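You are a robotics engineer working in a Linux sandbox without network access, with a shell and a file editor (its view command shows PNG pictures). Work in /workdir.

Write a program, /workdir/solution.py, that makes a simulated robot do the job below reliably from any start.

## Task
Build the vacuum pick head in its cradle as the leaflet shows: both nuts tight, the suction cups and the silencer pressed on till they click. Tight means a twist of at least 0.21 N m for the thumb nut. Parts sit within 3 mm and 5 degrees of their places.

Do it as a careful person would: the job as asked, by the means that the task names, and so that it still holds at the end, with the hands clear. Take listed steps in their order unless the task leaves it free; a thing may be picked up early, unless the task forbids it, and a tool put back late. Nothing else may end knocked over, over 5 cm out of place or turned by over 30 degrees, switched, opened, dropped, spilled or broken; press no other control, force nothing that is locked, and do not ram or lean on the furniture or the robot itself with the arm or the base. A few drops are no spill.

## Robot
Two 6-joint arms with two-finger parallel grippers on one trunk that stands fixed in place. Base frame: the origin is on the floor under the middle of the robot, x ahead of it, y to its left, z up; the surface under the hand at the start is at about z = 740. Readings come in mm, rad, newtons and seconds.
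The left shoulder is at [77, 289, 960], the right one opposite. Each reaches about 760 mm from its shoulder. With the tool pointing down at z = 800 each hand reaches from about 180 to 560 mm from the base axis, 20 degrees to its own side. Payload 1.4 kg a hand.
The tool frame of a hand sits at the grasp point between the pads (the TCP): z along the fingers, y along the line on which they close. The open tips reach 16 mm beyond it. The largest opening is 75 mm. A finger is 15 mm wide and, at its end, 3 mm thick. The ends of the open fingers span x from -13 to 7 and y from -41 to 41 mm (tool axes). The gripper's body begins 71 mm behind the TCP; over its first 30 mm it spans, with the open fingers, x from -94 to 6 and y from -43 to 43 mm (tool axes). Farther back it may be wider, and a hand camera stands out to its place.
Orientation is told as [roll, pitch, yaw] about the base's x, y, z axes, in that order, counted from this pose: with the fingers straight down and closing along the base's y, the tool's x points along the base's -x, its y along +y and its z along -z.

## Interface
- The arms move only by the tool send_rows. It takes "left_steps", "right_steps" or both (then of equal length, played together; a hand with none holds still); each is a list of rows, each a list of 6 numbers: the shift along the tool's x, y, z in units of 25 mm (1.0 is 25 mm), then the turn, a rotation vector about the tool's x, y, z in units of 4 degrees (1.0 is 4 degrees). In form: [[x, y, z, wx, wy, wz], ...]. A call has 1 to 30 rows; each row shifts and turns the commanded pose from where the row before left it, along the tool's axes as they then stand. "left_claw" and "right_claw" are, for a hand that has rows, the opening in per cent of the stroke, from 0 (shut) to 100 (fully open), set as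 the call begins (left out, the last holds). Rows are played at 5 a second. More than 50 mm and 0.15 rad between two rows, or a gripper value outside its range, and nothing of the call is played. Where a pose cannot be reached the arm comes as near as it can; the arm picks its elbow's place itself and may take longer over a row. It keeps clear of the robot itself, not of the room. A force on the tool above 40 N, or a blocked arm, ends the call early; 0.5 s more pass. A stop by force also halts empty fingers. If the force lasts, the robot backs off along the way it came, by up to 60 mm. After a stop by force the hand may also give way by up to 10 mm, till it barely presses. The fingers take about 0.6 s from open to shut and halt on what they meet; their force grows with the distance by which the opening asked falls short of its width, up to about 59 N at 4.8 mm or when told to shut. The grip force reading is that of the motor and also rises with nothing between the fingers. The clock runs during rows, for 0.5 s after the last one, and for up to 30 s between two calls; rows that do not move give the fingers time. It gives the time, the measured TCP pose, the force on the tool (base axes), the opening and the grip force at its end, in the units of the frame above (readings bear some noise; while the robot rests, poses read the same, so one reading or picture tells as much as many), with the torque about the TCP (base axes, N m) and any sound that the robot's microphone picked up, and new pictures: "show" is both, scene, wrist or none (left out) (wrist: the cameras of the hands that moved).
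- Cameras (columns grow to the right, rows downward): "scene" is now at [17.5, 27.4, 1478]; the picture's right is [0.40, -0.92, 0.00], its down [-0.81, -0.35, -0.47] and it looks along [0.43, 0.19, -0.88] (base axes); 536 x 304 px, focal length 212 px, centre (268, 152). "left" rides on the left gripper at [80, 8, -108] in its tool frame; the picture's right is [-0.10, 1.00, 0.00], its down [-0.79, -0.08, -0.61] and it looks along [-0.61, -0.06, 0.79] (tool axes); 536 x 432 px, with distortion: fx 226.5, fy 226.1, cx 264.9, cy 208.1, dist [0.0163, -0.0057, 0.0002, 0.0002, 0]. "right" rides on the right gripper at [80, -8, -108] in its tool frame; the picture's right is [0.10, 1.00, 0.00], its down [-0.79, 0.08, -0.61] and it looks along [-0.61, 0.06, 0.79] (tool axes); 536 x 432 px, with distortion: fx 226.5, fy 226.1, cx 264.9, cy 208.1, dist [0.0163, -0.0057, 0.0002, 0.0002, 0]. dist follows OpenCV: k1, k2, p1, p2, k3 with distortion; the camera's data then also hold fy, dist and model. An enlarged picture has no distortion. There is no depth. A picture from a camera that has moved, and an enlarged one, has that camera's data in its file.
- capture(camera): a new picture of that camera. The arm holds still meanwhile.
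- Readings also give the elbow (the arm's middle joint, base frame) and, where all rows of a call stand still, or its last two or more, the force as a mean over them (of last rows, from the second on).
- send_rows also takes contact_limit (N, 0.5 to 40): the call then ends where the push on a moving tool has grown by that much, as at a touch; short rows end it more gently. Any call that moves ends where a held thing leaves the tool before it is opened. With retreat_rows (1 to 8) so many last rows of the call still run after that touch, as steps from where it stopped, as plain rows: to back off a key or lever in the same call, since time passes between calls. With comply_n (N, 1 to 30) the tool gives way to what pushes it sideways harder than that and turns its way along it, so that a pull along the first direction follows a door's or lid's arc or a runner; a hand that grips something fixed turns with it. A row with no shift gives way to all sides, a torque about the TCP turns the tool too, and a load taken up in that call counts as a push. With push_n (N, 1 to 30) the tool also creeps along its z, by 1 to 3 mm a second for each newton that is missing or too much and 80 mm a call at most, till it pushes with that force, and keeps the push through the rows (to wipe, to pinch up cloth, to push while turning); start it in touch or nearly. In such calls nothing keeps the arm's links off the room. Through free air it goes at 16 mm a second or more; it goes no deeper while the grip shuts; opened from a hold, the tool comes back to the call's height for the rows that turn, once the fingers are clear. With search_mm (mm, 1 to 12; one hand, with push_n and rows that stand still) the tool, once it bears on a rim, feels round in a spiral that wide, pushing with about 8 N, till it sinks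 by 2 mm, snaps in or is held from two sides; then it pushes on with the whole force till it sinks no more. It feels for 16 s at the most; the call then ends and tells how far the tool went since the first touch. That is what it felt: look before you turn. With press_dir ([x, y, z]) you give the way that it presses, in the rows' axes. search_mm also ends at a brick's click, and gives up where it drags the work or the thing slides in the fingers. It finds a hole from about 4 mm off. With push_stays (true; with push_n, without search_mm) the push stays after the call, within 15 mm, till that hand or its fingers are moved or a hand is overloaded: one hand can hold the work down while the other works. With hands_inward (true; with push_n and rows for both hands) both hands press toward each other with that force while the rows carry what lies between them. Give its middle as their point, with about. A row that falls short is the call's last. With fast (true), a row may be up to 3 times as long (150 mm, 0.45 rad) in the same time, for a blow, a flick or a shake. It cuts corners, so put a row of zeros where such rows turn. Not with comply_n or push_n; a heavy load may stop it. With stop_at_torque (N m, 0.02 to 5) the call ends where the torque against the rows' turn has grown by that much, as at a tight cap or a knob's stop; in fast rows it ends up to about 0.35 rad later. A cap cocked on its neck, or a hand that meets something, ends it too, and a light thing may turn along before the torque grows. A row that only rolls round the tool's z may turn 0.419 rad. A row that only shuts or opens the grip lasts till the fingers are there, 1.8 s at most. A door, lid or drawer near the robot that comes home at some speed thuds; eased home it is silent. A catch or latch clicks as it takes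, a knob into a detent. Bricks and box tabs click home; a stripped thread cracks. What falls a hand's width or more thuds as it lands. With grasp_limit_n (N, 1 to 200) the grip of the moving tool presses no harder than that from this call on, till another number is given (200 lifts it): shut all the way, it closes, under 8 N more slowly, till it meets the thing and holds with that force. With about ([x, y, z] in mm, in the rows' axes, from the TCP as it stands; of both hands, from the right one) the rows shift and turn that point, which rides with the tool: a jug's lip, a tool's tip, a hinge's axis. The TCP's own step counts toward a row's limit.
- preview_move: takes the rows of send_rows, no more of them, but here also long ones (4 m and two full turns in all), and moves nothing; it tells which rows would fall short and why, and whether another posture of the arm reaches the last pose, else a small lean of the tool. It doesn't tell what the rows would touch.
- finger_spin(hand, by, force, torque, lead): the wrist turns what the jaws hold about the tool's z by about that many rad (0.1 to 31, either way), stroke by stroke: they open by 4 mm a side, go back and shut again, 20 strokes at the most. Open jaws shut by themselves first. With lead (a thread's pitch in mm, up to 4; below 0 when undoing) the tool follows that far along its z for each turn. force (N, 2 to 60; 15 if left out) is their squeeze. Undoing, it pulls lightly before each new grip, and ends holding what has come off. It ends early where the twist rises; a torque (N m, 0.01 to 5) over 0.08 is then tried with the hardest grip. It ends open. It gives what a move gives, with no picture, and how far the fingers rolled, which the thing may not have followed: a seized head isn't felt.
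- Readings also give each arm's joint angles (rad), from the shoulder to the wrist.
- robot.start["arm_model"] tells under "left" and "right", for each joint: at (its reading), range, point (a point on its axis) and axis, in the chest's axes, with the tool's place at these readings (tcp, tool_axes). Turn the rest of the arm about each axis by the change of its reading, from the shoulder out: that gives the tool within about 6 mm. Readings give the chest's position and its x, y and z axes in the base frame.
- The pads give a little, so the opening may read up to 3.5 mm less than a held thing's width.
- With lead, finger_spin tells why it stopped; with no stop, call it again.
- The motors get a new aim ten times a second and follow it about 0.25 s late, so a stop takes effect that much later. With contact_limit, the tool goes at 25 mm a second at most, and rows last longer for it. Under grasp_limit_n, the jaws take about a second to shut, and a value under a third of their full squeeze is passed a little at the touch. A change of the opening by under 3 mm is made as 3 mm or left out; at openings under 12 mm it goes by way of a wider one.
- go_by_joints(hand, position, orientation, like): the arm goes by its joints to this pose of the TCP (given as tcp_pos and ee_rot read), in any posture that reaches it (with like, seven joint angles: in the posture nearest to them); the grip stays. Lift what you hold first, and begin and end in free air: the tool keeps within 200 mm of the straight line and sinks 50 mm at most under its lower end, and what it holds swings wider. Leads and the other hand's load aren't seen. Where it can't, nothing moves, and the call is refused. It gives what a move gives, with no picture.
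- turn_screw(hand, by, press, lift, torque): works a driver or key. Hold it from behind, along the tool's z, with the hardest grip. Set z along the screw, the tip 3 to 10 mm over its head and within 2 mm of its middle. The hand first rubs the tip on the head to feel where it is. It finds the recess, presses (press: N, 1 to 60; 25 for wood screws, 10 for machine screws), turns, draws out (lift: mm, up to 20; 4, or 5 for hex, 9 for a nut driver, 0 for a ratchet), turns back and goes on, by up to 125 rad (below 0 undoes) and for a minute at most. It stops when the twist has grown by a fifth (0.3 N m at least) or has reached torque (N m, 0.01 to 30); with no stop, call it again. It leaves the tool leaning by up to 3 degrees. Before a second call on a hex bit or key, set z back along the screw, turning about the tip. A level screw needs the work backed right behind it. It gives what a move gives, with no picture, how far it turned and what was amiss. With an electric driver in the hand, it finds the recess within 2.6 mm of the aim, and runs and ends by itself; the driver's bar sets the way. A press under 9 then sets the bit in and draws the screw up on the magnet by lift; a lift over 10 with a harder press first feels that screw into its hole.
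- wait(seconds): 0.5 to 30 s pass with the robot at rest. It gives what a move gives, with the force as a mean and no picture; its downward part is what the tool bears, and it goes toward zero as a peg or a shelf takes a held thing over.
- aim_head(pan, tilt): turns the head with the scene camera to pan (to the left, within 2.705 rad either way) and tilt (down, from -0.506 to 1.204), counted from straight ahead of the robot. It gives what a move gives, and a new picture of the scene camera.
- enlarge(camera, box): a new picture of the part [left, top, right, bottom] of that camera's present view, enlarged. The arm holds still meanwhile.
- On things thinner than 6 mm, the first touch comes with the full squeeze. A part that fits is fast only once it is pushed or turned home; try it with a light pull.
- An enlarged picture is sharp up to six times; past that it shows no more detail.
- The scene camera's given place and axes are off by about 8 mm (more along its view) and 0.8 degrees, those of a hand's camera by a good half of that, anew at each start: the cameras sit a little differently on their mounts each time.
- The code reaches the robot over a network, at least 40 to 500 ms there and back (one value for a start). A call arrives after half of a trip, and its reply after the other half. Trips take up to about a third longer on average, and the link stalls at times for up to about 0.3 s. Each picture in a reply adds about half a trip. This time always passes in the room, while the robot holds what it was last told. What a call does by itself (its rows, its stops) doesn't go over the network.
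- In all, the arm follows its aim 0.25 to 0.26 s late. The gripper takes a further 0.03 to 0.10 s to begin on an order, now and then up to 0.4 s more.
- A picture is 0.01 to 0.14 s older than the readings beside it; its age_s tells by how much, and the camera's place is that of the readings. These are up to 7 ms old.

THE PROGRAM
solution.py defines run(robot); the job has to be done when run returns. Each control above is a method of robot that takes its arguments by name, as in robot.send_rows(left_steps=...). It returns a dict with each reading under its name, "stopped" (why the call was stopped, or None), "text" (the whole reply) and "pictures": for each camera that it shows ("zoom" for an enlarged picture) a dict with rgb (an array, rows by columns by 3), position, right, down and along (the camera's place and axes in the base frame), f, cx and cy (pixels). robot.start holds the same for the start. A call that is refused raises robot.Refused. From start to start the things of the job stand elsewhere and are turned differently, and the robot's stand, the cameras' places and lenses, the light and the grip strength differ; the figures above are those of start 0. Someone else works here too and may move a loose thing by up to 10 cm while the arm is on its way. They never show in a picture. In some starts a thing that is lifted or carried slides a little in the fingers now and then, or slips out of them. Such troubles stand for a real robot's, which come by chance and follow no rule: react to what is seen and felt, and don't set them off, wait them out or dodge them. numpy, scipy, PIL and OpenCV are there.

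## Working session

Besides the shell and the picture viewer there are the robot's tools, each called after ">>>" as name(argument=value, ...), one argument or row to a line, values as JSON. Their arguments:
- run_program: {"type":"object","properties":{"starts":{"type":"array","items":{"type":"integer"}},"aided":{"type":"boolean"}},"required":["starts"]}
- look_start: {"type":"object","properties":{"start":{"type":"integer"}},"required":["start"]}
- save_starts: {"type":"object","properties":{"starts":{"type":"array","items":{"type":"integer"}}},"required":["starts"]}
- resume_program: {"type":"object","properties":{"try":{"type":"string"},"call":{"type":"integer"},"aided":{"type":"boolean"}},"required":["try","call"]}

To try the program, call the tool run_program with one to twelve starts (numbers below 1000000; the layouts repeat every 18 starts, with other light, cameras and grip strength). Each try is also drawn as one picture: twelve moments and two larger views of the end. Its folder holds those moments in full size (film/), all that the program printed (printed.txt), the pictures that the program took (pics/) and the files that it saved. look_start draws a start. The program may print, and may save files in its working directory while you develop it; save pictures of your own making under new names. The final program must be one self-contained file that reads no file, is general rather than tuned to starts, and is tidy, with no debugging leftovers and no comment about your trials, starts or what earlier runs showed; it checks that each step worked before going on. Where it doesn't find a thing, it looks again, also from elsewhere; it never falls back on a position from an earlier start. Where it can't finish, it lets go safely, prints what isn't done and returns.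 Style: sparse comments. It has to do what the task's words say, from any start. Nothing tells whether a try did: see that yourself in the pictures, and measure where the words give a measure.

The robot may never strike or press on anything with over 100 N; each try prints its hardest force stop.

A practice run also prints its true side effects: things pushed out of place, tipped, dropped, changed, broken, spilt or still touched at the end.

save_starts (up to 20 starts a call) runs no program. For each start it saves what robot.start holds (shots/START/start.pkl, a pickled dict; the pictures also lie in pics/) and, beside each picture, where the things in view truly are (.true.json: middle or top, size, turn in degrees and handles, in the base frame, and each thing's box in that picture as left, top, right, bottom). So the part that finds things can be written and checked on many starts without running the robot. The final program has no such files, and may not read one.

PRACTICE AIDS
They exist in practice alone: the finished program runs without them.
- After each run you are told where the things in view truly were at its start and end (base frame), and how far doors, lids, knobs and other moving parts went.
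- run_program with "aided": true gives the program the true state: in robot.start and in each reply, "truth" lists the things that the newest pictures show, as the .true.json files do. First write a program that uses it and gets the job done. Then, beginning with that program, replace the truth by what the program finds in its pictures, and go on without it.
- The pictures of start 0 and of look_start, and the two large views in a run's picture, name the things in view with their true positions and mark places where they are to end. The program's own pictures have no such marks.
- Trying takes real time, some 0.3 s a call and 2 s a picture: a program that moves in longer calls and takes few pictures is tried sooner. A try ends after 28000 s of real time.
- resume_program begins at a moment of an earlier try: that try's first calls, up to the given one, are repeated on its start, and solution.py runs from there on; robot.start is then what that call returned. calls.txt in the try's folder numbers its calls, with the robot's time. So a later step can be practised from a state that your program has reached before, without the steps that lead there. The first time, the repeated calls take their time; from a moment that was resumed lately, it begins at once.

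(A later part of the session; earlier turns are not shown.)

>>> run_program(
  starts=[144,146,148,149,150,151,154,155,156,157,158,159],
  aided=false,
)

```text
start 144: the program ran to its end; ended at 1034 s after 783 calls; force stops 0; side effects: none; picture: runs/031_start144/film.png
truly, at the start (base frame, mm): build cradle middle [401.0, 290.0, 764.0], turned -176.0 degrees; carrier bar middle [400.0, 405.0, 782.0], turned 0.0 degrees; vacuum manifold middle [400.0, 480.0, 758.0], turned 0.0 degrees; clamp plate middle [400.0, 555.0, 759.0], turned 0.0 degrees; bronze filter middle [297.0, -184.0, 751.0], turned -43.0 degrees; cup stem middle [534.0, 110.0, 770.0], turned -61.0 degrees; bronze filter middle [450.0, -27.0, 751.0], turned 81.0 degrees; cup stem middle [544.0, 144.0, 770.0], turned -159.0 degrees; bronze filter middle [284.0, -142.0, 751.0], turned -58.0 degrees; cup stem middle [478.0, 63.0, 770.0], turned 165.0 degrees; bronze filter middle [313.0, -65.0, 751.0], turned -93.0 degrees; cup stem middle [422.0, 83.0, 770.0], turned 42.0 degrees; venturi cartridge middle [546.0, -142.0, 769.0], turned -9.0 degrees; suction cup middle [332.0, 37.0, 758.0], turned 96.0 degrees; suction cup middle [326.0, -129.0, 758.0], turned -148.0 degrees; suction cup middle [400.0, -36.0, 758.0], turned -79.0 degrees
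truly, at the end (base frame, mm): build cradle middle [401.0, 290.0, 764.0], turned -176.0 degrees; carrier bar middle [400.0, 290.0, 798.0], turned 4.0 degrees; vacuum manifold middle [400.0, 291.0, 796.0], turned 4.0 degrees; clamp plate middle [400.0, 290.0, 812.0], turned 4.0 degrees; cup stem middle [438.0, 293.0, 821.0], turned -33.0 degrees; cup stem middle [476.0, 295.0, 821.0], turned -167.0 degrees; venturi cartridge middle [400.0, 290.0, 810.0], turned 86.0 degrees; suction cup middle [324.0, 285.0, 849.0], turned 134.0 degrees; suction cup middle [438.0, 293.0, 849.0], turned -88.0 degrees; suction cup middle [362.0, 288.0, 849.0], turned -60.0 degrees; suction cup middle [476.0, 295.0, 849.0], turned -21.0 degrees; silencer middle [400.0, 290.0, 838.0], turned 170.0 degrees; thumb nut middle [283.0, 283.0, 824.0], turned 91.0 degrees; thumb nut middle [518.0, 298.0, 824.0], turned 91.0 degrees; box leaflet middle [884.0, -265.0, 1493.0], turned -90.0 degrees
a nut is tight at 0.44 N m
a nut is tight at 0.38 N m
The pick head is built.

start 146: the program ran to its end; ended at 1392 s after 814 calls; force stops 0; side effects: none; picture: runs/031_start146/film.png
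truly, at the start (base frame, mm): build cradle middle [420.0, 250.0, 764.0], turned -90.0 degrees; carrier bar middle [400.0, 455.0, 782.0], turned 0.0 degrees; vacuum manifold middle [400.0, 530.0, 758.0], turned 0.0 degrees; clamp plate middle [400.0, 605.0, 759.0], turned 0.0 degrees; bronze filter middle [306.0, -20.0, 751.0], turned 164.0 degrees; cup stem middle [505.0, 292.0, 770.0], turned -135.0 degrees; bronze filter middle [334.0, -82.0, 751.0], turned 85.0 degrees; cup stem middle [494.0, 200.0, 770.0], turned -90.0 degrees; bronze filter middle [400.0, -72.0, 751.0], turned 57.0 degrees; cup stem middle [482.0, -50.0, 770.0], turned 7.0 degrees; bronze filter middle [295.0, 67.0, 751.0], turned -105.0 degrees; cup stem middle [337.0, 127.0, 770.0], turned 53.0 degrees; venturi cartridge middle [575.0, -83.0, 763.0], turned -127.0 degrees; suction cup middle [467.0, 22.0, 758.0], turned -1.0 degrees; suction cup middle [385.0, -111.0, 758.0], turned 135.0 degrees; suction cup middle [282.0, -147.0, 758.0], turned 115.0 degrees
truly, at the end (base frame, mm): build cradle middle [420.0, 250.0, 764.0], turned -90.0 degrees; carrier bar middle [420.0, 250.0, 798.0], turned -90.0 degrees; vacuum manifold middle [419.0, 251.0, 796.0], turned -90.0 degrees; clamp plate middle [419.0, 251.0, 812.0], turned -90.0 degrees; cup stem middle [419.0, 213.0, 821.0], turned -146.0 degrees; cup stem middle [420.0, 175.0, 821.0], turned -90.0 degrees; cup stem middle [420.0, 327.0, 821.0], turned 98.0 degrees; cup stem middle [420.0, 289.0, 821.0], turned 114.0 degrees; venturi cartridge middle [420.0, 251.0, 810.0], turned -86.0 degrees; suction cup middle [420.0, 175.0, 849.0], turned -27.0 degrees; suction cup middle [420.0, 289.0, 849.0], turned -172.0 degrees; suction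 cup middle [420.0, 327.0, 849.0], turned 175.0 degrees; suction cup middle [419.0, 213.0, 849.0], turned 48.0 degrees; silencer middle [420.0, 251.0, 838.0], turned 95.0 degrees; thumb nut middle [420.0, 132.0, 824.0], turned -98.0 degrees; thumb nut middle [420.0, 368.0, 824.0], turned 134.0 degrees
the filter is not where it was
the stem is not where it was
a nut is tight at 0.37 N m
a nut is tight at 0.38 N m
the cup is not where it was
The pick head is built.

start 148: the program ran to its end; ended at 1649 s after 870 calls; force stops 0; side effects: none; picture: runs/031_start148/film.png
truly, at the start (base frame, mm): build cradle middle [420.0, 200.0, 764.0], turned -90.0 degrees; carrier bar middle [400.0, 405.0, 782.0], turned 0.0 degrees; vacuum manifold middle [400.0, 480.0, 758.0], turned 0.0 degrees; clamp plate middle [400.0, 555.0, 759.0], turned 0.0 degrees; bronze filter middle [289.0, -181.0, 751.0], turned -156.0 degrees; cup stem middle [575.0, -92.0, 764.0], turned 29.0 degrees; bronze filter middle [379.0, -201.0, 751.0], turned 151.0 degrees; cup stem middle [552.0, 9.0, 770.0], turned -160.0 degrees; bronze filter middle [330.0, 37.0, 751.0], turned -53.0 degrees; cup stem middle [549.0, 178.0, 770.0], turned 31.0 degrees; bronze filter middle [322.0, -9.0, 751.0], turned 170.0 degrees; cup stem middle [323.0, -237.0, 746.0], turned 179.0 degrees; venturi cartridge middle [249.0, -69.0, 769.0], turned -106.0 degrees; suction cup middle [288.0, -91.0, 758.0], turned 148.0 degrees; suction cup middle [464.0, 17.0, 758.0], turned 33.0 degrees; suction cup middle [370.0, -161.0, 758.0], turned -49.0 degrees
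truly, at the end (base frame, mm): build cradle middle [420.0, 200.0, 764.0], turned -90.0 degrees; carrier bar middle [420.0, 201.0, 798.0], turned -90.0 degrees; vacuum manifold middle [419.0, 200.0, 796.0], turned -90.0 degrees; clamp plate middle [419.0, 200.0, 812.0], turned -90.0 degrees; cup stem middle [419.0, 238.0, 821.0], turned 87.0 degrees; cup stem middle [419.0, 163.0, 821.0], turned 180.0 degrees; cup stem middle [419.0, 125.0, 821.0], turned 20.0 degrees; cup stem middle [420.0, 277.0, 821.0], turned 102.0 degrees; venturi cartridge middle [419.0, 200.0, 810.0], turned -59.0 degrees; suction cup middle [419.0, 239.0, 849.0], turned -159.0 degrees; suction cup middle [419.0, 125.0, 849.0], turned 35.0 degrees; suction cup middle [420.0, 277.0, 849.0], turned 0.0 degrees; suction cup middle [419.0, 163.0, 849.0], turned -63.0 degrees; silencer middle [419.0, 200.0, 838.0], turned -137.0 degrees; thumb nut middle [419.0, 83.0, 824.0], turned 127.0 degrees; thumb nut middle [420.0, 319.0, 824.0], turned 148.0 degrees
a nut is tight at 0.37 N m
a nut is tight at 0.36 N m
the silencer is not where it was
The pick head is built.

start 149: the program ran to its end; ended at 2121 s after 1457 calls; force stops 0; side effects: none; picture: runs/031_start149/film.png
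truly, at the start (base frame, mm): build cradle middle [477.0, 203.0, 764.0], turned -169.0 degrees; carrier bar middle [500.0, 405.0, 782.0], turned 0.0 degrees; vacuum manifold middle [500.0, 480.0, 758.0], turned 0.0 degrees; clamp plate middle [500.0, 555.0, 759.0], turned 0.0 degrees; bronze filter middle [415.0, -185.0, 751.0], turned -69.0 degrees; cup stem middle [641.0, -13.0, 770.0], turned 23.0 degrees; bronze filter middle [427.0, -144.0, 751.0], turned 15.0 degrees; cup stem middle [700.0, -90.0, 764.0], turned 140.0 degrees; bronze filter middle [530.0, 28.0, 751.0], turned 20.0 degrees; bronze filter middle [380.0, -68.0, 751.0], turned 83.0 degrees; cup stem middle [460.0, 91.0, 770.0], turned 128.0 degrees; venturi cartridge middle [699.0, -146.0, 749.0], turned -87.0 degrees; suction cup middle [440.0, -48.0, 758.0], turned -78.0 degrees; suction cup middle [569.0, -15.0, 758.0], turned 58.0 degrees; suction cup middle [480.0, -41.0, 758.0], turned -61.0 degrees; suction cup middle [500.0, -110.0, 758.0], turned -24.0 degrees
truly, at the end (base frame, mm): build cradle middle [478.0, 203.0, 764.0], turned -170.0 degrees; carrier bar middle [478.0, 203.0, 798.0], turned 10.0 degrees; vacuum manifold middle [478.0, 204.0, 796.0], turned 10.0 degrees; clamp plate middle [478.0, 203.0, 812.0], turned 11.0 degrees; cup stem middle [515.0, 211.0, 821.0], turned 22.0 degrees; cup stem middle [553.0, 218.0, 821.0], turned -136.0 degrees; venturi cartridge middle [477.0, 204.0, 810.0], turned 22.0 degrees; suction cup middle [403.0, 190.0, 849.0], turned -57.0 degrees; suction cup middle [515.0, 211.0, 849.0], turned 90.0 degrees; suction cup middle [441.0, 197.0, 849.0], turned -40.0 degrees; suction cup middle [553.0, 218.0, 849.0], turned 36.0 degrees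; silencer middle [477.0, 204.0, 838.0], turned -86.0 degrees; thumb nut middle [361.0, 182.0, 824.0], turned -4.0 degrees; thumb nut middle [594.0, 224.0, 824.0], turned 63.0 degrees
the filter is held too deep
a nut is tight at 0.39 N m
a nut is tight at 0.29 N m
The pick head is built.

start 150: the program ran to its end; ended at 1214 s after 860 calls; force stops 0; side effects: none; picture: runs/031_start150/film.png
truly, at the start (base frame, mm): build cradle middle [470.0, 100.0, 764.0], turned -90.0 degrees; carrier bar middle [450.0, 305.0, 782.0], turned 0.0 degrees; vacuum manifold middle [450.0, 380.0, 758.0], turned 0.0 degrees; clamp plate middle [450.0, 455.0, 759.0], turned 0.0 degrees; bronze filter middle [374.0, -182.0, 751.0], turned 126.0 degrees; cup stem middle [612.0, -190.0, 770.0], turned -16.0 degrees; bronze filter middle [385.0, -298.0, 751.0], turned -79.0 degrees; cup stem middle [629.0, -132.0, 764.0], turned 84.0 degrees; bronze filter middle [452.0, -192.0, 751.0], turned 165.0 degrees; cup stem middle [526.0, -139.0, 770.0], turned -44.0 degrees; bronze filter middle [482.0, -193.0, 751.0], turned -149.0 degrees; cup stem middle [286.0, -107.0, 770.0], turned 76.0 degrees; venturi cartridge middle [611.0, -263.0, 769.0], turned -7.0 degrees; suction cup middle [378.0, -55.0, 758.0], turned 121.0 degrees; suction cup middle [466.0, -93.0, 758.0], turned 6.0 degrees; suction cup middle [325.0, -284.0, 758.0], turned 142.0 degrees
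truly, at the end (base frame, mm): build cradle middle [470.0, 100.0, 764.0], turned -90.0 degrees; carrier bar middle [470.0, 101.0, 798.0], turned -90.0 degrees; vacuum manifold middle [469.0, 101.0, 796.0], turned -90.0 degrees; clamp plate middle [469.0, 101.0, 812.0], turned -90.0 degrees; cup stem middle [469.0, 62.0, 821.0], turned 6.0 degrees; cup stem middle [469.0, 25.0, 821.0], turned 125.0 degrees; cup stem middle [470.0, 139.0, 821.0], turned 18.0 degrees; cup stem middle [470.0, 177.0, 821.0], turned 119.0 degrees; venturi cartridge middle [470.0, 100.0, 810.0], turned 83.0 degrees; suction cup middle [470.0, 177.0, 849.0], turned 149.0 degrees; suction cup middle [470.0, 139.0, 849.0], turned 43.0 degrees; suction cup middle [469.0, 25.0, 849.0], turned 139.0 degrees; suction cup middle [469.0, 63.0, 849.0], turned 124.0 degrees; silencer middle [470.0, 100.0, 838.0], turned -38.0 degrees; thumb nut middle [470.0, 219.0, 824.0], turned 27.0 degrees; thumb nut middle [469.0, -17.0, 824.0], turned 165.0 degrees
a nut is tight at 0.37 N m
a nut is tight at 0.40 N m
The pick head is built.

start 151: the program ran to its end; ended at 3122 s after 1935 calls; force stops 1, the hardest at 40 N; side effects: shirt basket was pushed out of place; picture: runs/031_start151/film.png
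truly, at the start (base frame, mm): build cradle middle [325.0, 232.0, 764.0], turned 174.0 degrees; carrier bar middle [350.0, 455.0, 782.0], turned 0.0 degrees; vacuum manifold middle [350.0, 530.0, 758.0], turned 0.0 degrees; clamp plate middle [350.0, 605.0, 759.0], turned 0.0 degrees; bronze filter middle [241.0, -105.0, 751.0], turned -103.0 degrees; cup stem middle [452.0, 345.0, 770.0], turned -63.0 degrees; bronze filter middle [375.0, 53.0, 751.0], turned -46.0 degrees; cup stem middle [425.0, 16.0, 770.0], turned 151.0 degrees; bronze filter middle [289.0, 0.0, 751.0], turned -3.0 degrees; cup stem middle [541.0, 234.0, 761.0], turned -107.0 degrees; bronze filter middle [351.0, -47.0, 751.0], turned 85.0 degrees; cup stem middle [432.0, -102.0, 770.0], turned 40.0 degrees; venturi cartridge middle [546.0, -146.0, 749.0], turned 90.0 degrees; suction cup middle [228.0, 71.0, 758.0], turned 63.0 degrees; suction cup middle [223.0, -149.0, 758.0], turned -65.0 degrees; suction cup middle [291.0, -68.0, 758.0], turned -17.0 degrees
truly, at the end (base frame, mm): build cradle middle [325.0, 232.0, 764.0], turned 174.0 degrees; carrier bar middle [325.0, 232.0, 798.0], turned -6.0 degrees; vacuum manifold middle [324.0, 232.0, 796.0], turned -6.0 degrees; clamp plate middle [324.0, 232.0, 812.0], turned -6.0 degrees; cup stem middle [399.0, 225.0, 821.0], turned -77.0 degrees; cup stem middle [248.0, 239.0, 821.0], turned 96.0 degrees; cup stem middle [286.0, 236.0, 821.0], turned 36.0 degrees; venturi cartridge middle [324.0, 232.0, 810.0], turned -74.0 degrees; suction cup middle [228.0, 71.0, 758.0], turned 63.0 degrees; suction cup middle [223.0, -149.0, 758.0], turned -59.0 degrees; suction cup middle [293.0, -67.0, 758.0], turned -16.0 degrees; suction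 cup middle [331.0, -131.0, 756.0], turned 30.0 degrees; thumb nut middle [442.0, 220.0, 824.0], turned 178.0 degrees; thumb nut middle [207.0, 244.0, 824.0], turned 84.0 degrees; blue t-shirt middle [529.0, -158.0, 772.0], its own corners (two of the hem, then the upper outer ends) [[729.0, -157.0, 766.0], [515.0, -315.0, 779.0], [385.0, -236.0, 772.0], [595.0, -31.0, 779.0]], the middle of its top edge [434.0, -90.0, 795.0], 24% lying open; laundry basket middle [536.0, -168.0, 775.0], turned -52.0 degrees
the cartridge was missed
a nut is tight at 0.36 N m
a nut is tight at 0.36 N m
the silencer is not where it was
no silencer was found
no silencer was found
no silencer was found
no silencer was found
no silencer was found
no silencer was found
no silencer was found
no silencer was found
no silencer was found
no clear way for the right arm
no silencer was found
no clear way for the right arm
the silencer could not be fitted
Not done: silencer, cup, cup, cup, cup.

start 154: the program ran to its end; ended at 1621 s after 879 calls; force stops 0; side effects: none; picture: runs/031_start154/film.png
truly, at the start (base frame, mm): build cradle middle [390.0, 200.0, 764.0], turned -120.0 degrees; carrier bar middle [400.0, 405.0, 782.0], turned 0.0 degrees; vacuum manifold middle [474.0, 479.0, 758.0], turned -4.0 degrees; clamp plate middle [400.0, 555.0, 759.0], turned 0.0 degrees; bronze filter middle [318.0, -158.0, 751.0], turned 137.0 degrees; cup stem middle [524.0, 223.0, 770.0], turned 96.0 degrees; bronze filter middle [469.0, -86.0, 751.0], turned -18.0 degrees; cup stem middle [547.0, -82.0, 770.0], turned 109.0 degrees; bronze filter middle [395.0, -211.0, 747.0], turned 177.0 degrees; cup stem middle [589.0, 55.0, 752.0], turned -99.0 degrees;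 bronze filter middle [403.0, -110.0, 751.0], turned -80.0 degrees; cup stem middle [236.0, -168.0, 770.0], turned 39.0 degrees; venturi cartridge middle [515.0, -172.0, 769.0], turned 90.0 degrees; suction cup middle [443.0, -152.0, 758.0], turned 77.0 degrees; suction cup middle [280.0, -149.0, 758.0], turned 73.0 degrees; suction cup middle [329.0, -192.0, 758.0], turned -97.0 degrees
truly, at the end (base frame, mm): build cradle middle [390.0, 200.0, 764.0], turned -120.0 degrees; carrier bar middle [390.0, 200.0, 798.0], turned 60.0 degrees; vacuum manifold middle [389.0, 201.0, 796.0], turned 60.0 degrees; clamp plate middle [389.0, 201.0, 812.0], turned 60.0 degrees; cup stem middle [428.0, 266.0, 821.0], turned 98.0 degrees; cup stem middle [370.0, 168.0, 821.0], turned -87.0 degrees; cup stem middle [350.0, 135.0, 821.0], turned 35.0 degrees; cup stem middle [408.0, 234.0, 821.0], turned 120.0 degrees; venturi cartridge middle [389.0, 201.0, 810.0], turned 175.0 degrees; suction cup middle [350.0, 135.0, 849.0], turned 115.0 degrees; suction cup middle [428.0, 266.0, 849.0], turned 130.0 degrees; suction cup middle [408.0, 234.0, 849.0], turned 120.0 degrees; suction cup middle [370.0, 168.0, 849.0], turned 39.0 degrees; silencer middle [389.0, 201.0, 838.0], turned 132.0 degrees; thumb nut middle [450.0, 302.0, 824.0], turned 50.0 degrees; thumb nut middle [330.0, 98.0, 824.0], turned 143.0 degrees
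the filter was missed
a nut is tight at 0.37 N m
a nut is tight at 0.41 N m
The pick head is built.

start 155: the program ran to its end; ended at 1783 s after 1094 calls; force stops 0; side effects: none; picture: runs/031_start155/film.png
truly, at the start (base frame, mm): build cradle middle [492.0, 169.0, 764.0], turned -30.0 degrees; carrier bar middle [500.0, 355.0, 782.0], turned 0.0 degrees; vacuum manifold middle [500.0, 430.0, 758.0], turned 0.0 degrees; clamp plate middle [500.0, 505.0, 759.0], turned 0.0 degrees; bronze filter middle [559.0, -240.0, 751.0], turned 10.0 degrees; cup stem middle [648.0, -97.0, 770.0], turned -95.0 degrees; bronze filter middle [400.0, -206.0, 751.0], turned 80.0 degrees; cup stem middle [705.0, -140.0, 764.0], turned -70.0 degrees; bronze filter middle [420.0, -247.0, 751.0], turned 156.0 degrees; cup stem middle [650.0, -6.0, 770.0], turned 68.0 degrees; bronze filter middle [563.0, -201.0, 751.0], turned -22.0 degrees; cup stem middle [504.0, -1.0, 770.0], turned -173.0 degrees; venturi cartridge middle [337.0, -34.0, 769.0], turned 152.0 degrees; suction cup middle [380.0, -159.0, 758.0], turned 156.0 degrees; suction cup middle [529.0, -104.0, 758.0], turned 28.0 degrees; suction cup middle [504.0, -214.0, 758.0], turned 88.0 degrees
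truly, at the end (base frame, mm): build cradle middle [492.0, 169.0, 764.0], turned -31.0 degrees; carrier bar middle [492.0, 169.0, 798.0], turned -31.0 degrees; vacuum manifold middle [492.0, 169.0, 796.0], turned -31.0 degrees; clamp plate middle [493.0, 169.0, 812.0], turned -31.0 degrees; cup stem middle [460.0, 189.0, 821.0], turned -44.0 degrees; cup stem middle [427.0, 208.0, 821.0], turned -15.0 degrees; suction cup middle [558.0, 130.0, 849.0], turned -50.0 degrees; suction cup middle [525.0, 150.0, 849.0], turned 74.0 degrees; suction cup middle [427.0, 208.0, 849.0], turned 145.0 degrees; suction cup middle [460.0, 189.0, 849.0], turned -101.0 degrees; silencer middle [492.0, 169.0, 838.0], turned -116.0 degrees; thumb nut middle [594.0, 109.0, 824.0], turned -73.0 degrees; thumb nut middle [391.0, 229.0, 824.0], turned 101.0 degrees
a nut is tight at 0.50 N m
a nut is tight at 0.39 N m
the cup is not where it was
The pick head is built.

start 156: the program ran to its end; ended at 1743 s after 900 calls; force stops 0; side effects: none; picture: runs/031_start156/film.png
truly, at the start (base frame, mm): build cradle middle [420.0, 150.0, 764.0], turned -90.0 degrees; carrier bar middle [400.0, 355.0, 782.0], turned 0.0 degrees; vacuum manifold middle [521.0, 432.0, 758.0], turned -6.0 degrees; clamp plate middle [400.0, 505.0, 759.0], turned 0.0 degrees; bronze filter middle [314.0, -33.0, 751.0], turned 159.0 degrees; cup stem middle [597.0, -125.0, 764.0], turned 161.0 degrees; bronze filter middle [369.0, -92.0, 751.0], turned -118.0 degrees; cup stem middle [538.0, 6.0, 770.0], turned 139.0 degrees; bronze filter middle [319.0, -195.0, 751.0], turned 149.0 degrees; cup stem middle [532.0, 199.0, 770.0], turned 18.0 degrees; bronze filter middle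 [323.0, -81.0, 751.0], turned -168.0 degrees; cup stem middle [239.0, -17.0, 770.0], turned 16.0 degrees; venturi cartridge middle [327.0, -289.0, 749.0], turned 0.0 degrees; suction cup middle [459.0, -103.0, 758.0], turned 22.0 degrees; suction cup middle [286.0, -74.0, 758.0], turned 112.0 degrees; suction cup middle [470.0, -48.0, 758.0], turned 101.0 degrees
truly, at the end (base frame, mm): build cradle middle [420.0, 150.0, 764.0], turned -90.0 degrees; carrier bar middle [419.0, 151.0, 798.0], turned -90.0 degrees; vacuum manifold middle [419.0, 151.0, 796.0], turned -90.0 degrees; clamp plate middle [419.0, 151.0, 812.0], turned -90.0 degrees; cup stem middle [419.0, 227.0, 821.0], turned -137.0 degrees; cup stem middle [419.0, 75.0, 821.0], turned 101.0 degrees; cup stem middle [419.0, 113.0, 821.0], turned -1.0 degrees; cup stem middle [419.0, 190.0, 821.0], turned 56.0 degrees; venturi cartridge middle [419.0, 151.0, 810.0], turned 49.0 degrees; suction cup middle [419.0, 113.0, 849.0], turned -109.0 degrees; suction cup middle [419.0, 190.0, 849.0], turned 171.0 degrees; suction cup middle [419.0, 75.0, 849.0], turned 81.0 degrees; suction cup middle [419.0, 227.0, 849.0], turned 97.0 degrees; silencer middle [419.0, 151.0, 838.0], turned 128.0 degrees; thumb nut middle [419.0, 33.0, 824.0], turned -152.0 degrees; thumb nut middle [420.0, 269.0, 824.0], turned -106.0 degrees
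no clear way for the right arm
a nut is tight at 0.41 N m
a nut is tight at 0.37 N m
The pick head is built.

start 157: the program ran to its end; ended at 1982 s after 1257 calls; force stops 0; side effects: none; picture: runs/031_start157/film.png
truly, at the start (base frame, mm): build cradle middle [470.0, 150.0, 764.0], turned -90.0 degrees; carrier bar middle [450.0, 355.0, 782.0], turned 0.0 degrees; vacuum manifold middle [463.0, 611.0, 752.0], turned -177.0 degrees; clamp plate middle [450.0, 505.0, 759.0], turned 0.0 degrees; bronze filter middle [376.0, -160.0, 751.0], turned -53.0 degrees; cup stem middle [531.0, -83.0, 770.0], turned 46.0 degrees; bronze filter middle [431.0, -229.0, 751.0], turned 42.0 degrees; cup stem middle [591.0, 158.0, 770.0], turned -166.0 degrees; bronze filter middle [343.0, -9.0, 751.0], turned -24.0 degrees; cup stem middle [607.0, 4.0, 770.0], turned -13.0 degrees; bronze filter middle [342.0, -200.0, 751.0], turned 23.0 degrees; cup stem middle [565.0, -179.0, 770.0], turned 90.0 degrees; venturi cartridge middle [643.0, -220.0, 749.0], turned 91.0 degrees; suction cup middle [447.0, -42.0, 758.0], turned 64.0 degrees; suction cup middle [363.0, -236.0, 758.0], turned -74.0 degrees; suction cup middle [488.0, -56.0, 758.0], turned 131.0 degrees
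truly, at the end (base frame, mm): build cradle middle [470.0, 150.0, 764.0], turned -90.0 degrees; carrier bar middle [470.0, 151.0, 798.0], turned -90.0 degrees; vacuum manifold middle [469.0, 150.0, 796.0], turned 90.0 degrees; clamp plate middle [470.0, 150.0, 812.0], turned -90.0 degrees; cup stem middle [470.0, 112.0, 821.0], turned 135.0 degrees; cup stem middle [469.0, 74.0, 821.0], turned 129.0 degrees; venturi cartridge middle [469.0, 150.0, 810.0], turned 4.0 degrees; suction cup middle [470.0, 226.0, 849.0], turned 118.0 degrees; suction cup middle [469.0, 74.0, 849.0], turned 5.0 degrees; suction cup middle [470.0, 189.0, 849.0], turned 157.0 degrees; suction cup middle [470.0, 112.0, 849.0], turned -65.0 degrees; silencer middle [469.0, 150.0, 838.0], turned 12.0 degrees; thumb nut middle [470.0, 269.0, 824.0], turned 54.0 degrees; thumb nut middle [470.0, 33.0, 824.0], turned 43.0 degrees
the filter would not go in
the cartridge was missed
the cartridge did not stay as it was put down
a nut is tight at 0.41 N m
a nut is tight at 0.41 N m
the cup is not where it was
the cup is not where it was
The pick head is built.

start 158: the program ran to its end; ended at 1369 s after 1007 calls; force stops 0; side effects: none; picture: runs/031_start158/film.png
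truly, at the start (base frame, mm): build cradle middle [320.0, 118.0, 764.0], turned -33.0 degrees; carrier bar middle [351.0, 350.0, 782.0], turned 8.0 degrees; vacuum manifold middle [300.0, 430.0, 758.0], turned 0.0 degrees; clamp plate middle [300.0, 505.0, 759.0], turned 0.0 degrees; bronze filter middle [245.0, -166.0, 751.0], turned 95.0 degrees; cup stem middle [380.0, -130.0, 770.0], turned -170.0 degrees; bronze filter middle [304.0, -103.0, 751.0], turned -122.0 degrees; cup stem middle [377.0, -53.0, 770.0], turned 131.0 degrees; bronze filter middle [200.0, -180.0, 751.0], turned -14.0 degrees; cup stem middle [496.0, -157.0, 764.0], turned -23.0 degrees; bronze filter middle [224.0, -27.0, 751.0], turned -135.0 degrees; cup stem middle [462.0, -178.0, 770.0], turned 44.0 degrees; venturi cartridge middle [385.0, -234.0, 769.0], turned -113.0 degrees; suction cup middle [295.0, -57.0, 758.0], turned -45.0 degrees; suction cup middle [260.0, -93.0, 758.0], turned 90.0 degrees; suction cup middle [289.0, -252.0, 758.0], turned -67.0 degrees
truly, at the end (base frame, mm): build cradle middle [320.0, 118.0, 764.0], turned -33.0 degrees; carrier bar middle [319.0, 118.0, 798.0], turned -33.0 degrees; vacuum manifold middle [319.0, 118.0, 796.0], turned -33.0 degrees; clamp plate middle [319.0, 118.0, 812.0], turned -33.0 degrees; cup stem middle [287.0, 139.0, 821.0], turned -134.0 degrees; cup stem middle [255.0, 160.0, 821.0], turned 138.0 degrees; cup stem middle [351.0, 98.0, 821.0], turned 4.0 degrees; cup stem middle [383.0, 76.0, 821.0], turned 68.0 degrees; suction cup middle [255.0, 160.0, 849.0], turned -7.0 degrees; suction cup middle [287.0, 139.0, 849.0], turned 157.0 degrees; suction cup middle [383.0, 76.0, 849.0], turned 2.0 degrees; suction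 cup middle [351.0, 98.0, 849.0], turned 152.0 degrees; thumb nut middle [220.0, 182.0, 824.0], turned 95.0 degrees; thumb nut middle [418.0, 54.0, 824.0], turned 56.0 degrees; box leaflet middle [784.0, -315.0, 1493.0], turned -90.0 degrees; head leaflet middle [591.0, 221.0, 873.0], turned -91.0 degrees
the right arm was stopped: it would meet the robot
the left arm was stopped: it would meet the robot
a nut is tight at 0.38 N m
a nut is tight at 0.38 N m
the cup is not where it was
The pick head is built.

start 159: the program ran to its end; ended at 1478 s after 843 calls; force stops 0; side effects: none; picture: runs/031_start159/film.png
truly, at the start (base frame, mm): build cradle middle [320.0, 100.0, 764.0], turned -90.0 degrees; carrier bar middle [300.0, 305.0, 782.0], turned 0.0 degrees; vacuum manifold middle [300.0, 380.0, 758.0], turned 0.0 degrees; clamp plate middle [300.0, 455.0, 759.0], turned 0.0 degrees; bronze filter middle [218.0, -272.0, 751.0], turned -113.0 degrees; cup stem middle [486.0, -66.0, 759.0], turned 47.0 degrees; bronze filter middle [299.0, -151.0, 751.0], turned -175.0 degrees; cup stem middle [449.0, -17.0, 770.0], turned 154.0 degrees; bronze filter middle [330.0, -272.0, 751.0], turned -164.0 degrees; cup stem middle [416.0, 25.0, 770.0], turned -105.0 degrees; bronze filter middle [223.0, -67.0, 751.0], turned 93.0 degrees; cup stem middle [498.0, -223.0, 746.0], turned 129.0 degrees; venturi cartridge middle [415.0, -272.0, 769.0], turned 90.0 degrees; suction cup middle [196.0, -151.0, 758.0], turned 51.0 degrees; suction cup middle [315.0, -196.0, 758.0], turned 39.0 degrees; suction cup middle [272.0, -283.0, 758.0], turned 43.0 degrees
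truly, at the end (base frame, mm): build cradle middle [320.0, 100.0, 764.0], turned -90.0 degrees; carrier bar middle [320.0, 100.0, 798.0], turned -90.0 degrees; vacuum manifold middle [319.0, 100.0, 796.0], turned -90.0 degrees; clamp plate middle [320.0, 101.0, 812.0], turned -90.0 degrees; cup stem middle [319.0, 24.0, 821.0], turned -55.0 degrees; cup stem middle [320.0, 138.0, 821.0], turned 170.0 degrees; cup stem middle [320.0, 177.0, 821.0], turned -100.0 degrees; cup stem middle [319.0, 62.0, 821.0], turned 138.0 degrees; venturi cartridge middle [319.0, 101.0, 810.0], turned 147.0 degrees; suction cup middle [320.0, 177.0, 849.0], turned -8.0 degrees; suction cup middle [319.0, 62.0, 849.0], turned 160.0 degrees; suction cup middle [319.0, 24.0, 849.0], turned 44.0 degrees; suction cup middle [320.0, 138.0, 849.0], turned -142.0 degrees; silencer middle [319.0, 101.0, 838.0], turned -178.0 degrees; thumb nut middle [320.0, 218.0, 824.0], turned 34.0 degrees; thumb nut middle [319.0, -18.0, 824.0], turned 83.0 degrees
a nut is tight at 0.37 N m
a nut is tight at 0.38 N m
The pick head is built.
```

View /workdir/runs/031_start158/film.png

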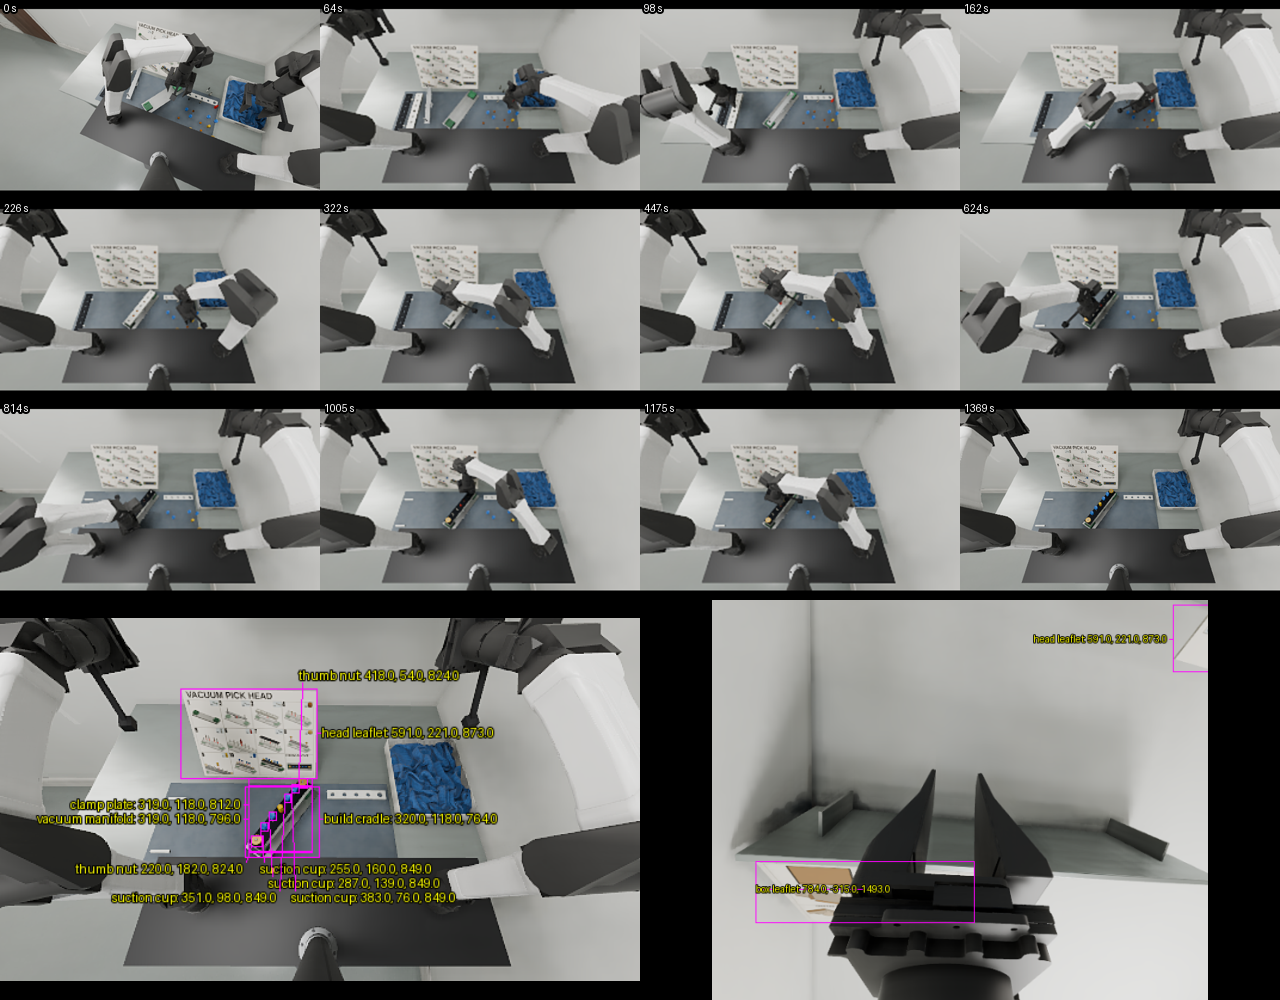

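View /workdir/runs/031_start151/film.png

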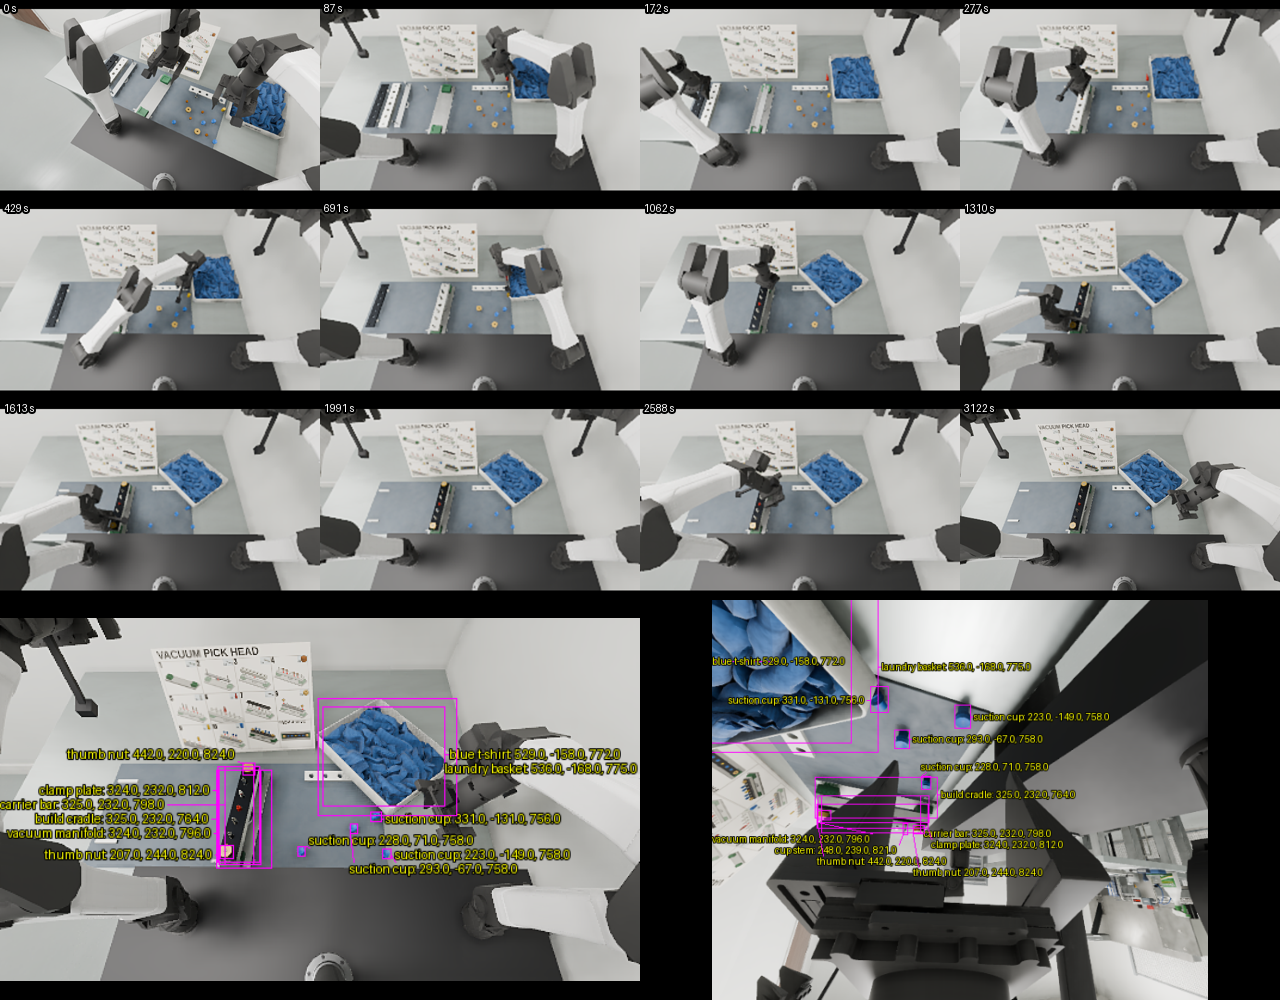

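```bash
cd /workdir && ls runs/031_start151 runs/031_start151/film && ls runs/031_start151/pics | wc -l && ls runs/031_start158/pics | tail -8
```

```text
runs/031_start151:
calls.txt
film
film.png
pics
printed.txt
solution.py

runs/031_start151/film:
00_0s.png
01_87s.png
02_172s.png
03_277s.png
04_429s.png
05_691s.png
06_1062s.png
07_1310s.png
08_1613s.png
09_1991s.png
10_2588s.png
11_3122s.png
2018
985_zoom.json
985_zoom.png
990_zoom.json
990_zoom.png
992_zoom.json
992_zoom.png
998_zoom.json
998_zoom.png
```

```bash
cd /workdir && head -c 1200 runs/031_start151/calls.txt; echo; grep -n -i "stop\|force" runs/031_start151/calls.txt | head -20; wc runs/031_start151/calls.txt; cat calls.py | head -40
```

```text
1 3.1 s send_rows
2 3.4 s enlarge
3 4.1 s enlarge
4 6.2 s aim_head
5 6.6 s enlarge
6 7.1 s enlarge
7 7.6 s enlarge
8 8.0 s enlarge
9 8.5 s enlarge
10 8.9 s enlarge
11 9.4 s enlarge
12 9.8 s enlarge
13 10.3 s enlarge
14 43.7 s send_rows
15 44.0 s capture
16 48.5 s send_rows
17 48.9 s capture
18 49.5 s enlarge
19 51.2 s enlarge
20 52.0 s enlarge
21 57.6 s enlarge
22 63.3 s enlarge
23 75.6 s enlarge
24 81.5 s enlarge
25 87.3 s enlarge
26 95.1 s enlarge
27 100.5 s enlarge
28 105.5 s enlarge
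29 110.1 s enlarge
30 117.5 s send_rows
31 120.7 s send_rows
32 121.0 s capture
33 124.3 s send_rows
34 124.6 s capture
35 125.7 s enlarge
36 134.6 s send_rows
37 134.9 s capture
38 136.0 s capture
39 138.2 s send_rows
40 139.7 s send_rows
41 141.7 s send_rows
42 142.9 s send_rows
43 144.2 s send_rows
44 145.8 s send_rows
45 148.0 s send_rows
46 148.3 s capture
47 148.9 s enlarge
48 152.4 s send_rows
49 152.7 s capture
50 153.4 s enlarge
51 153.9 s enlarge
52 156.4 s send_rows
53 157.6 s send_rows
54 158.8 s send_rows
55 159.1 s enlarge
56 159.6 s enlarge
57 163.3 s send_rows
58 163.6 s enlarge
59 164.1 s enlarge
60 165.6 s send_rows
61 167.6 s send_rows
62 167.9 s capture
63 171.4 s send_rows
64 17
 1935  7740 42751 runs/031_start151/calls.txt
from dev import *
d=glob.glob('runs/'+sys.argv[1].replace('_','_start'))[0];L,S=runlog(d);s=sys.argv[4] if len(sys.argv)>4 else 'left'
for n in range(int(sys.argv[2]),min(len(L),int(sys.argv[3])+1)):
    nm,k,r=L[n]
    if isinstance(r,dict) and s+'_tcp_pos' in r and nm not in('capture','enlarge'):print(n,r['t'],len(k.get(s+'_steps',[])),r[s+'_tcp_pos'],r[s+'_ee_rot'],r[s+'_force'],r[s+'_moment'][2],r[s+'_finger_gap'],r[s+'_grip_force'],r.get('heard') or '',(r['stopped'] or '')[:70])
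```

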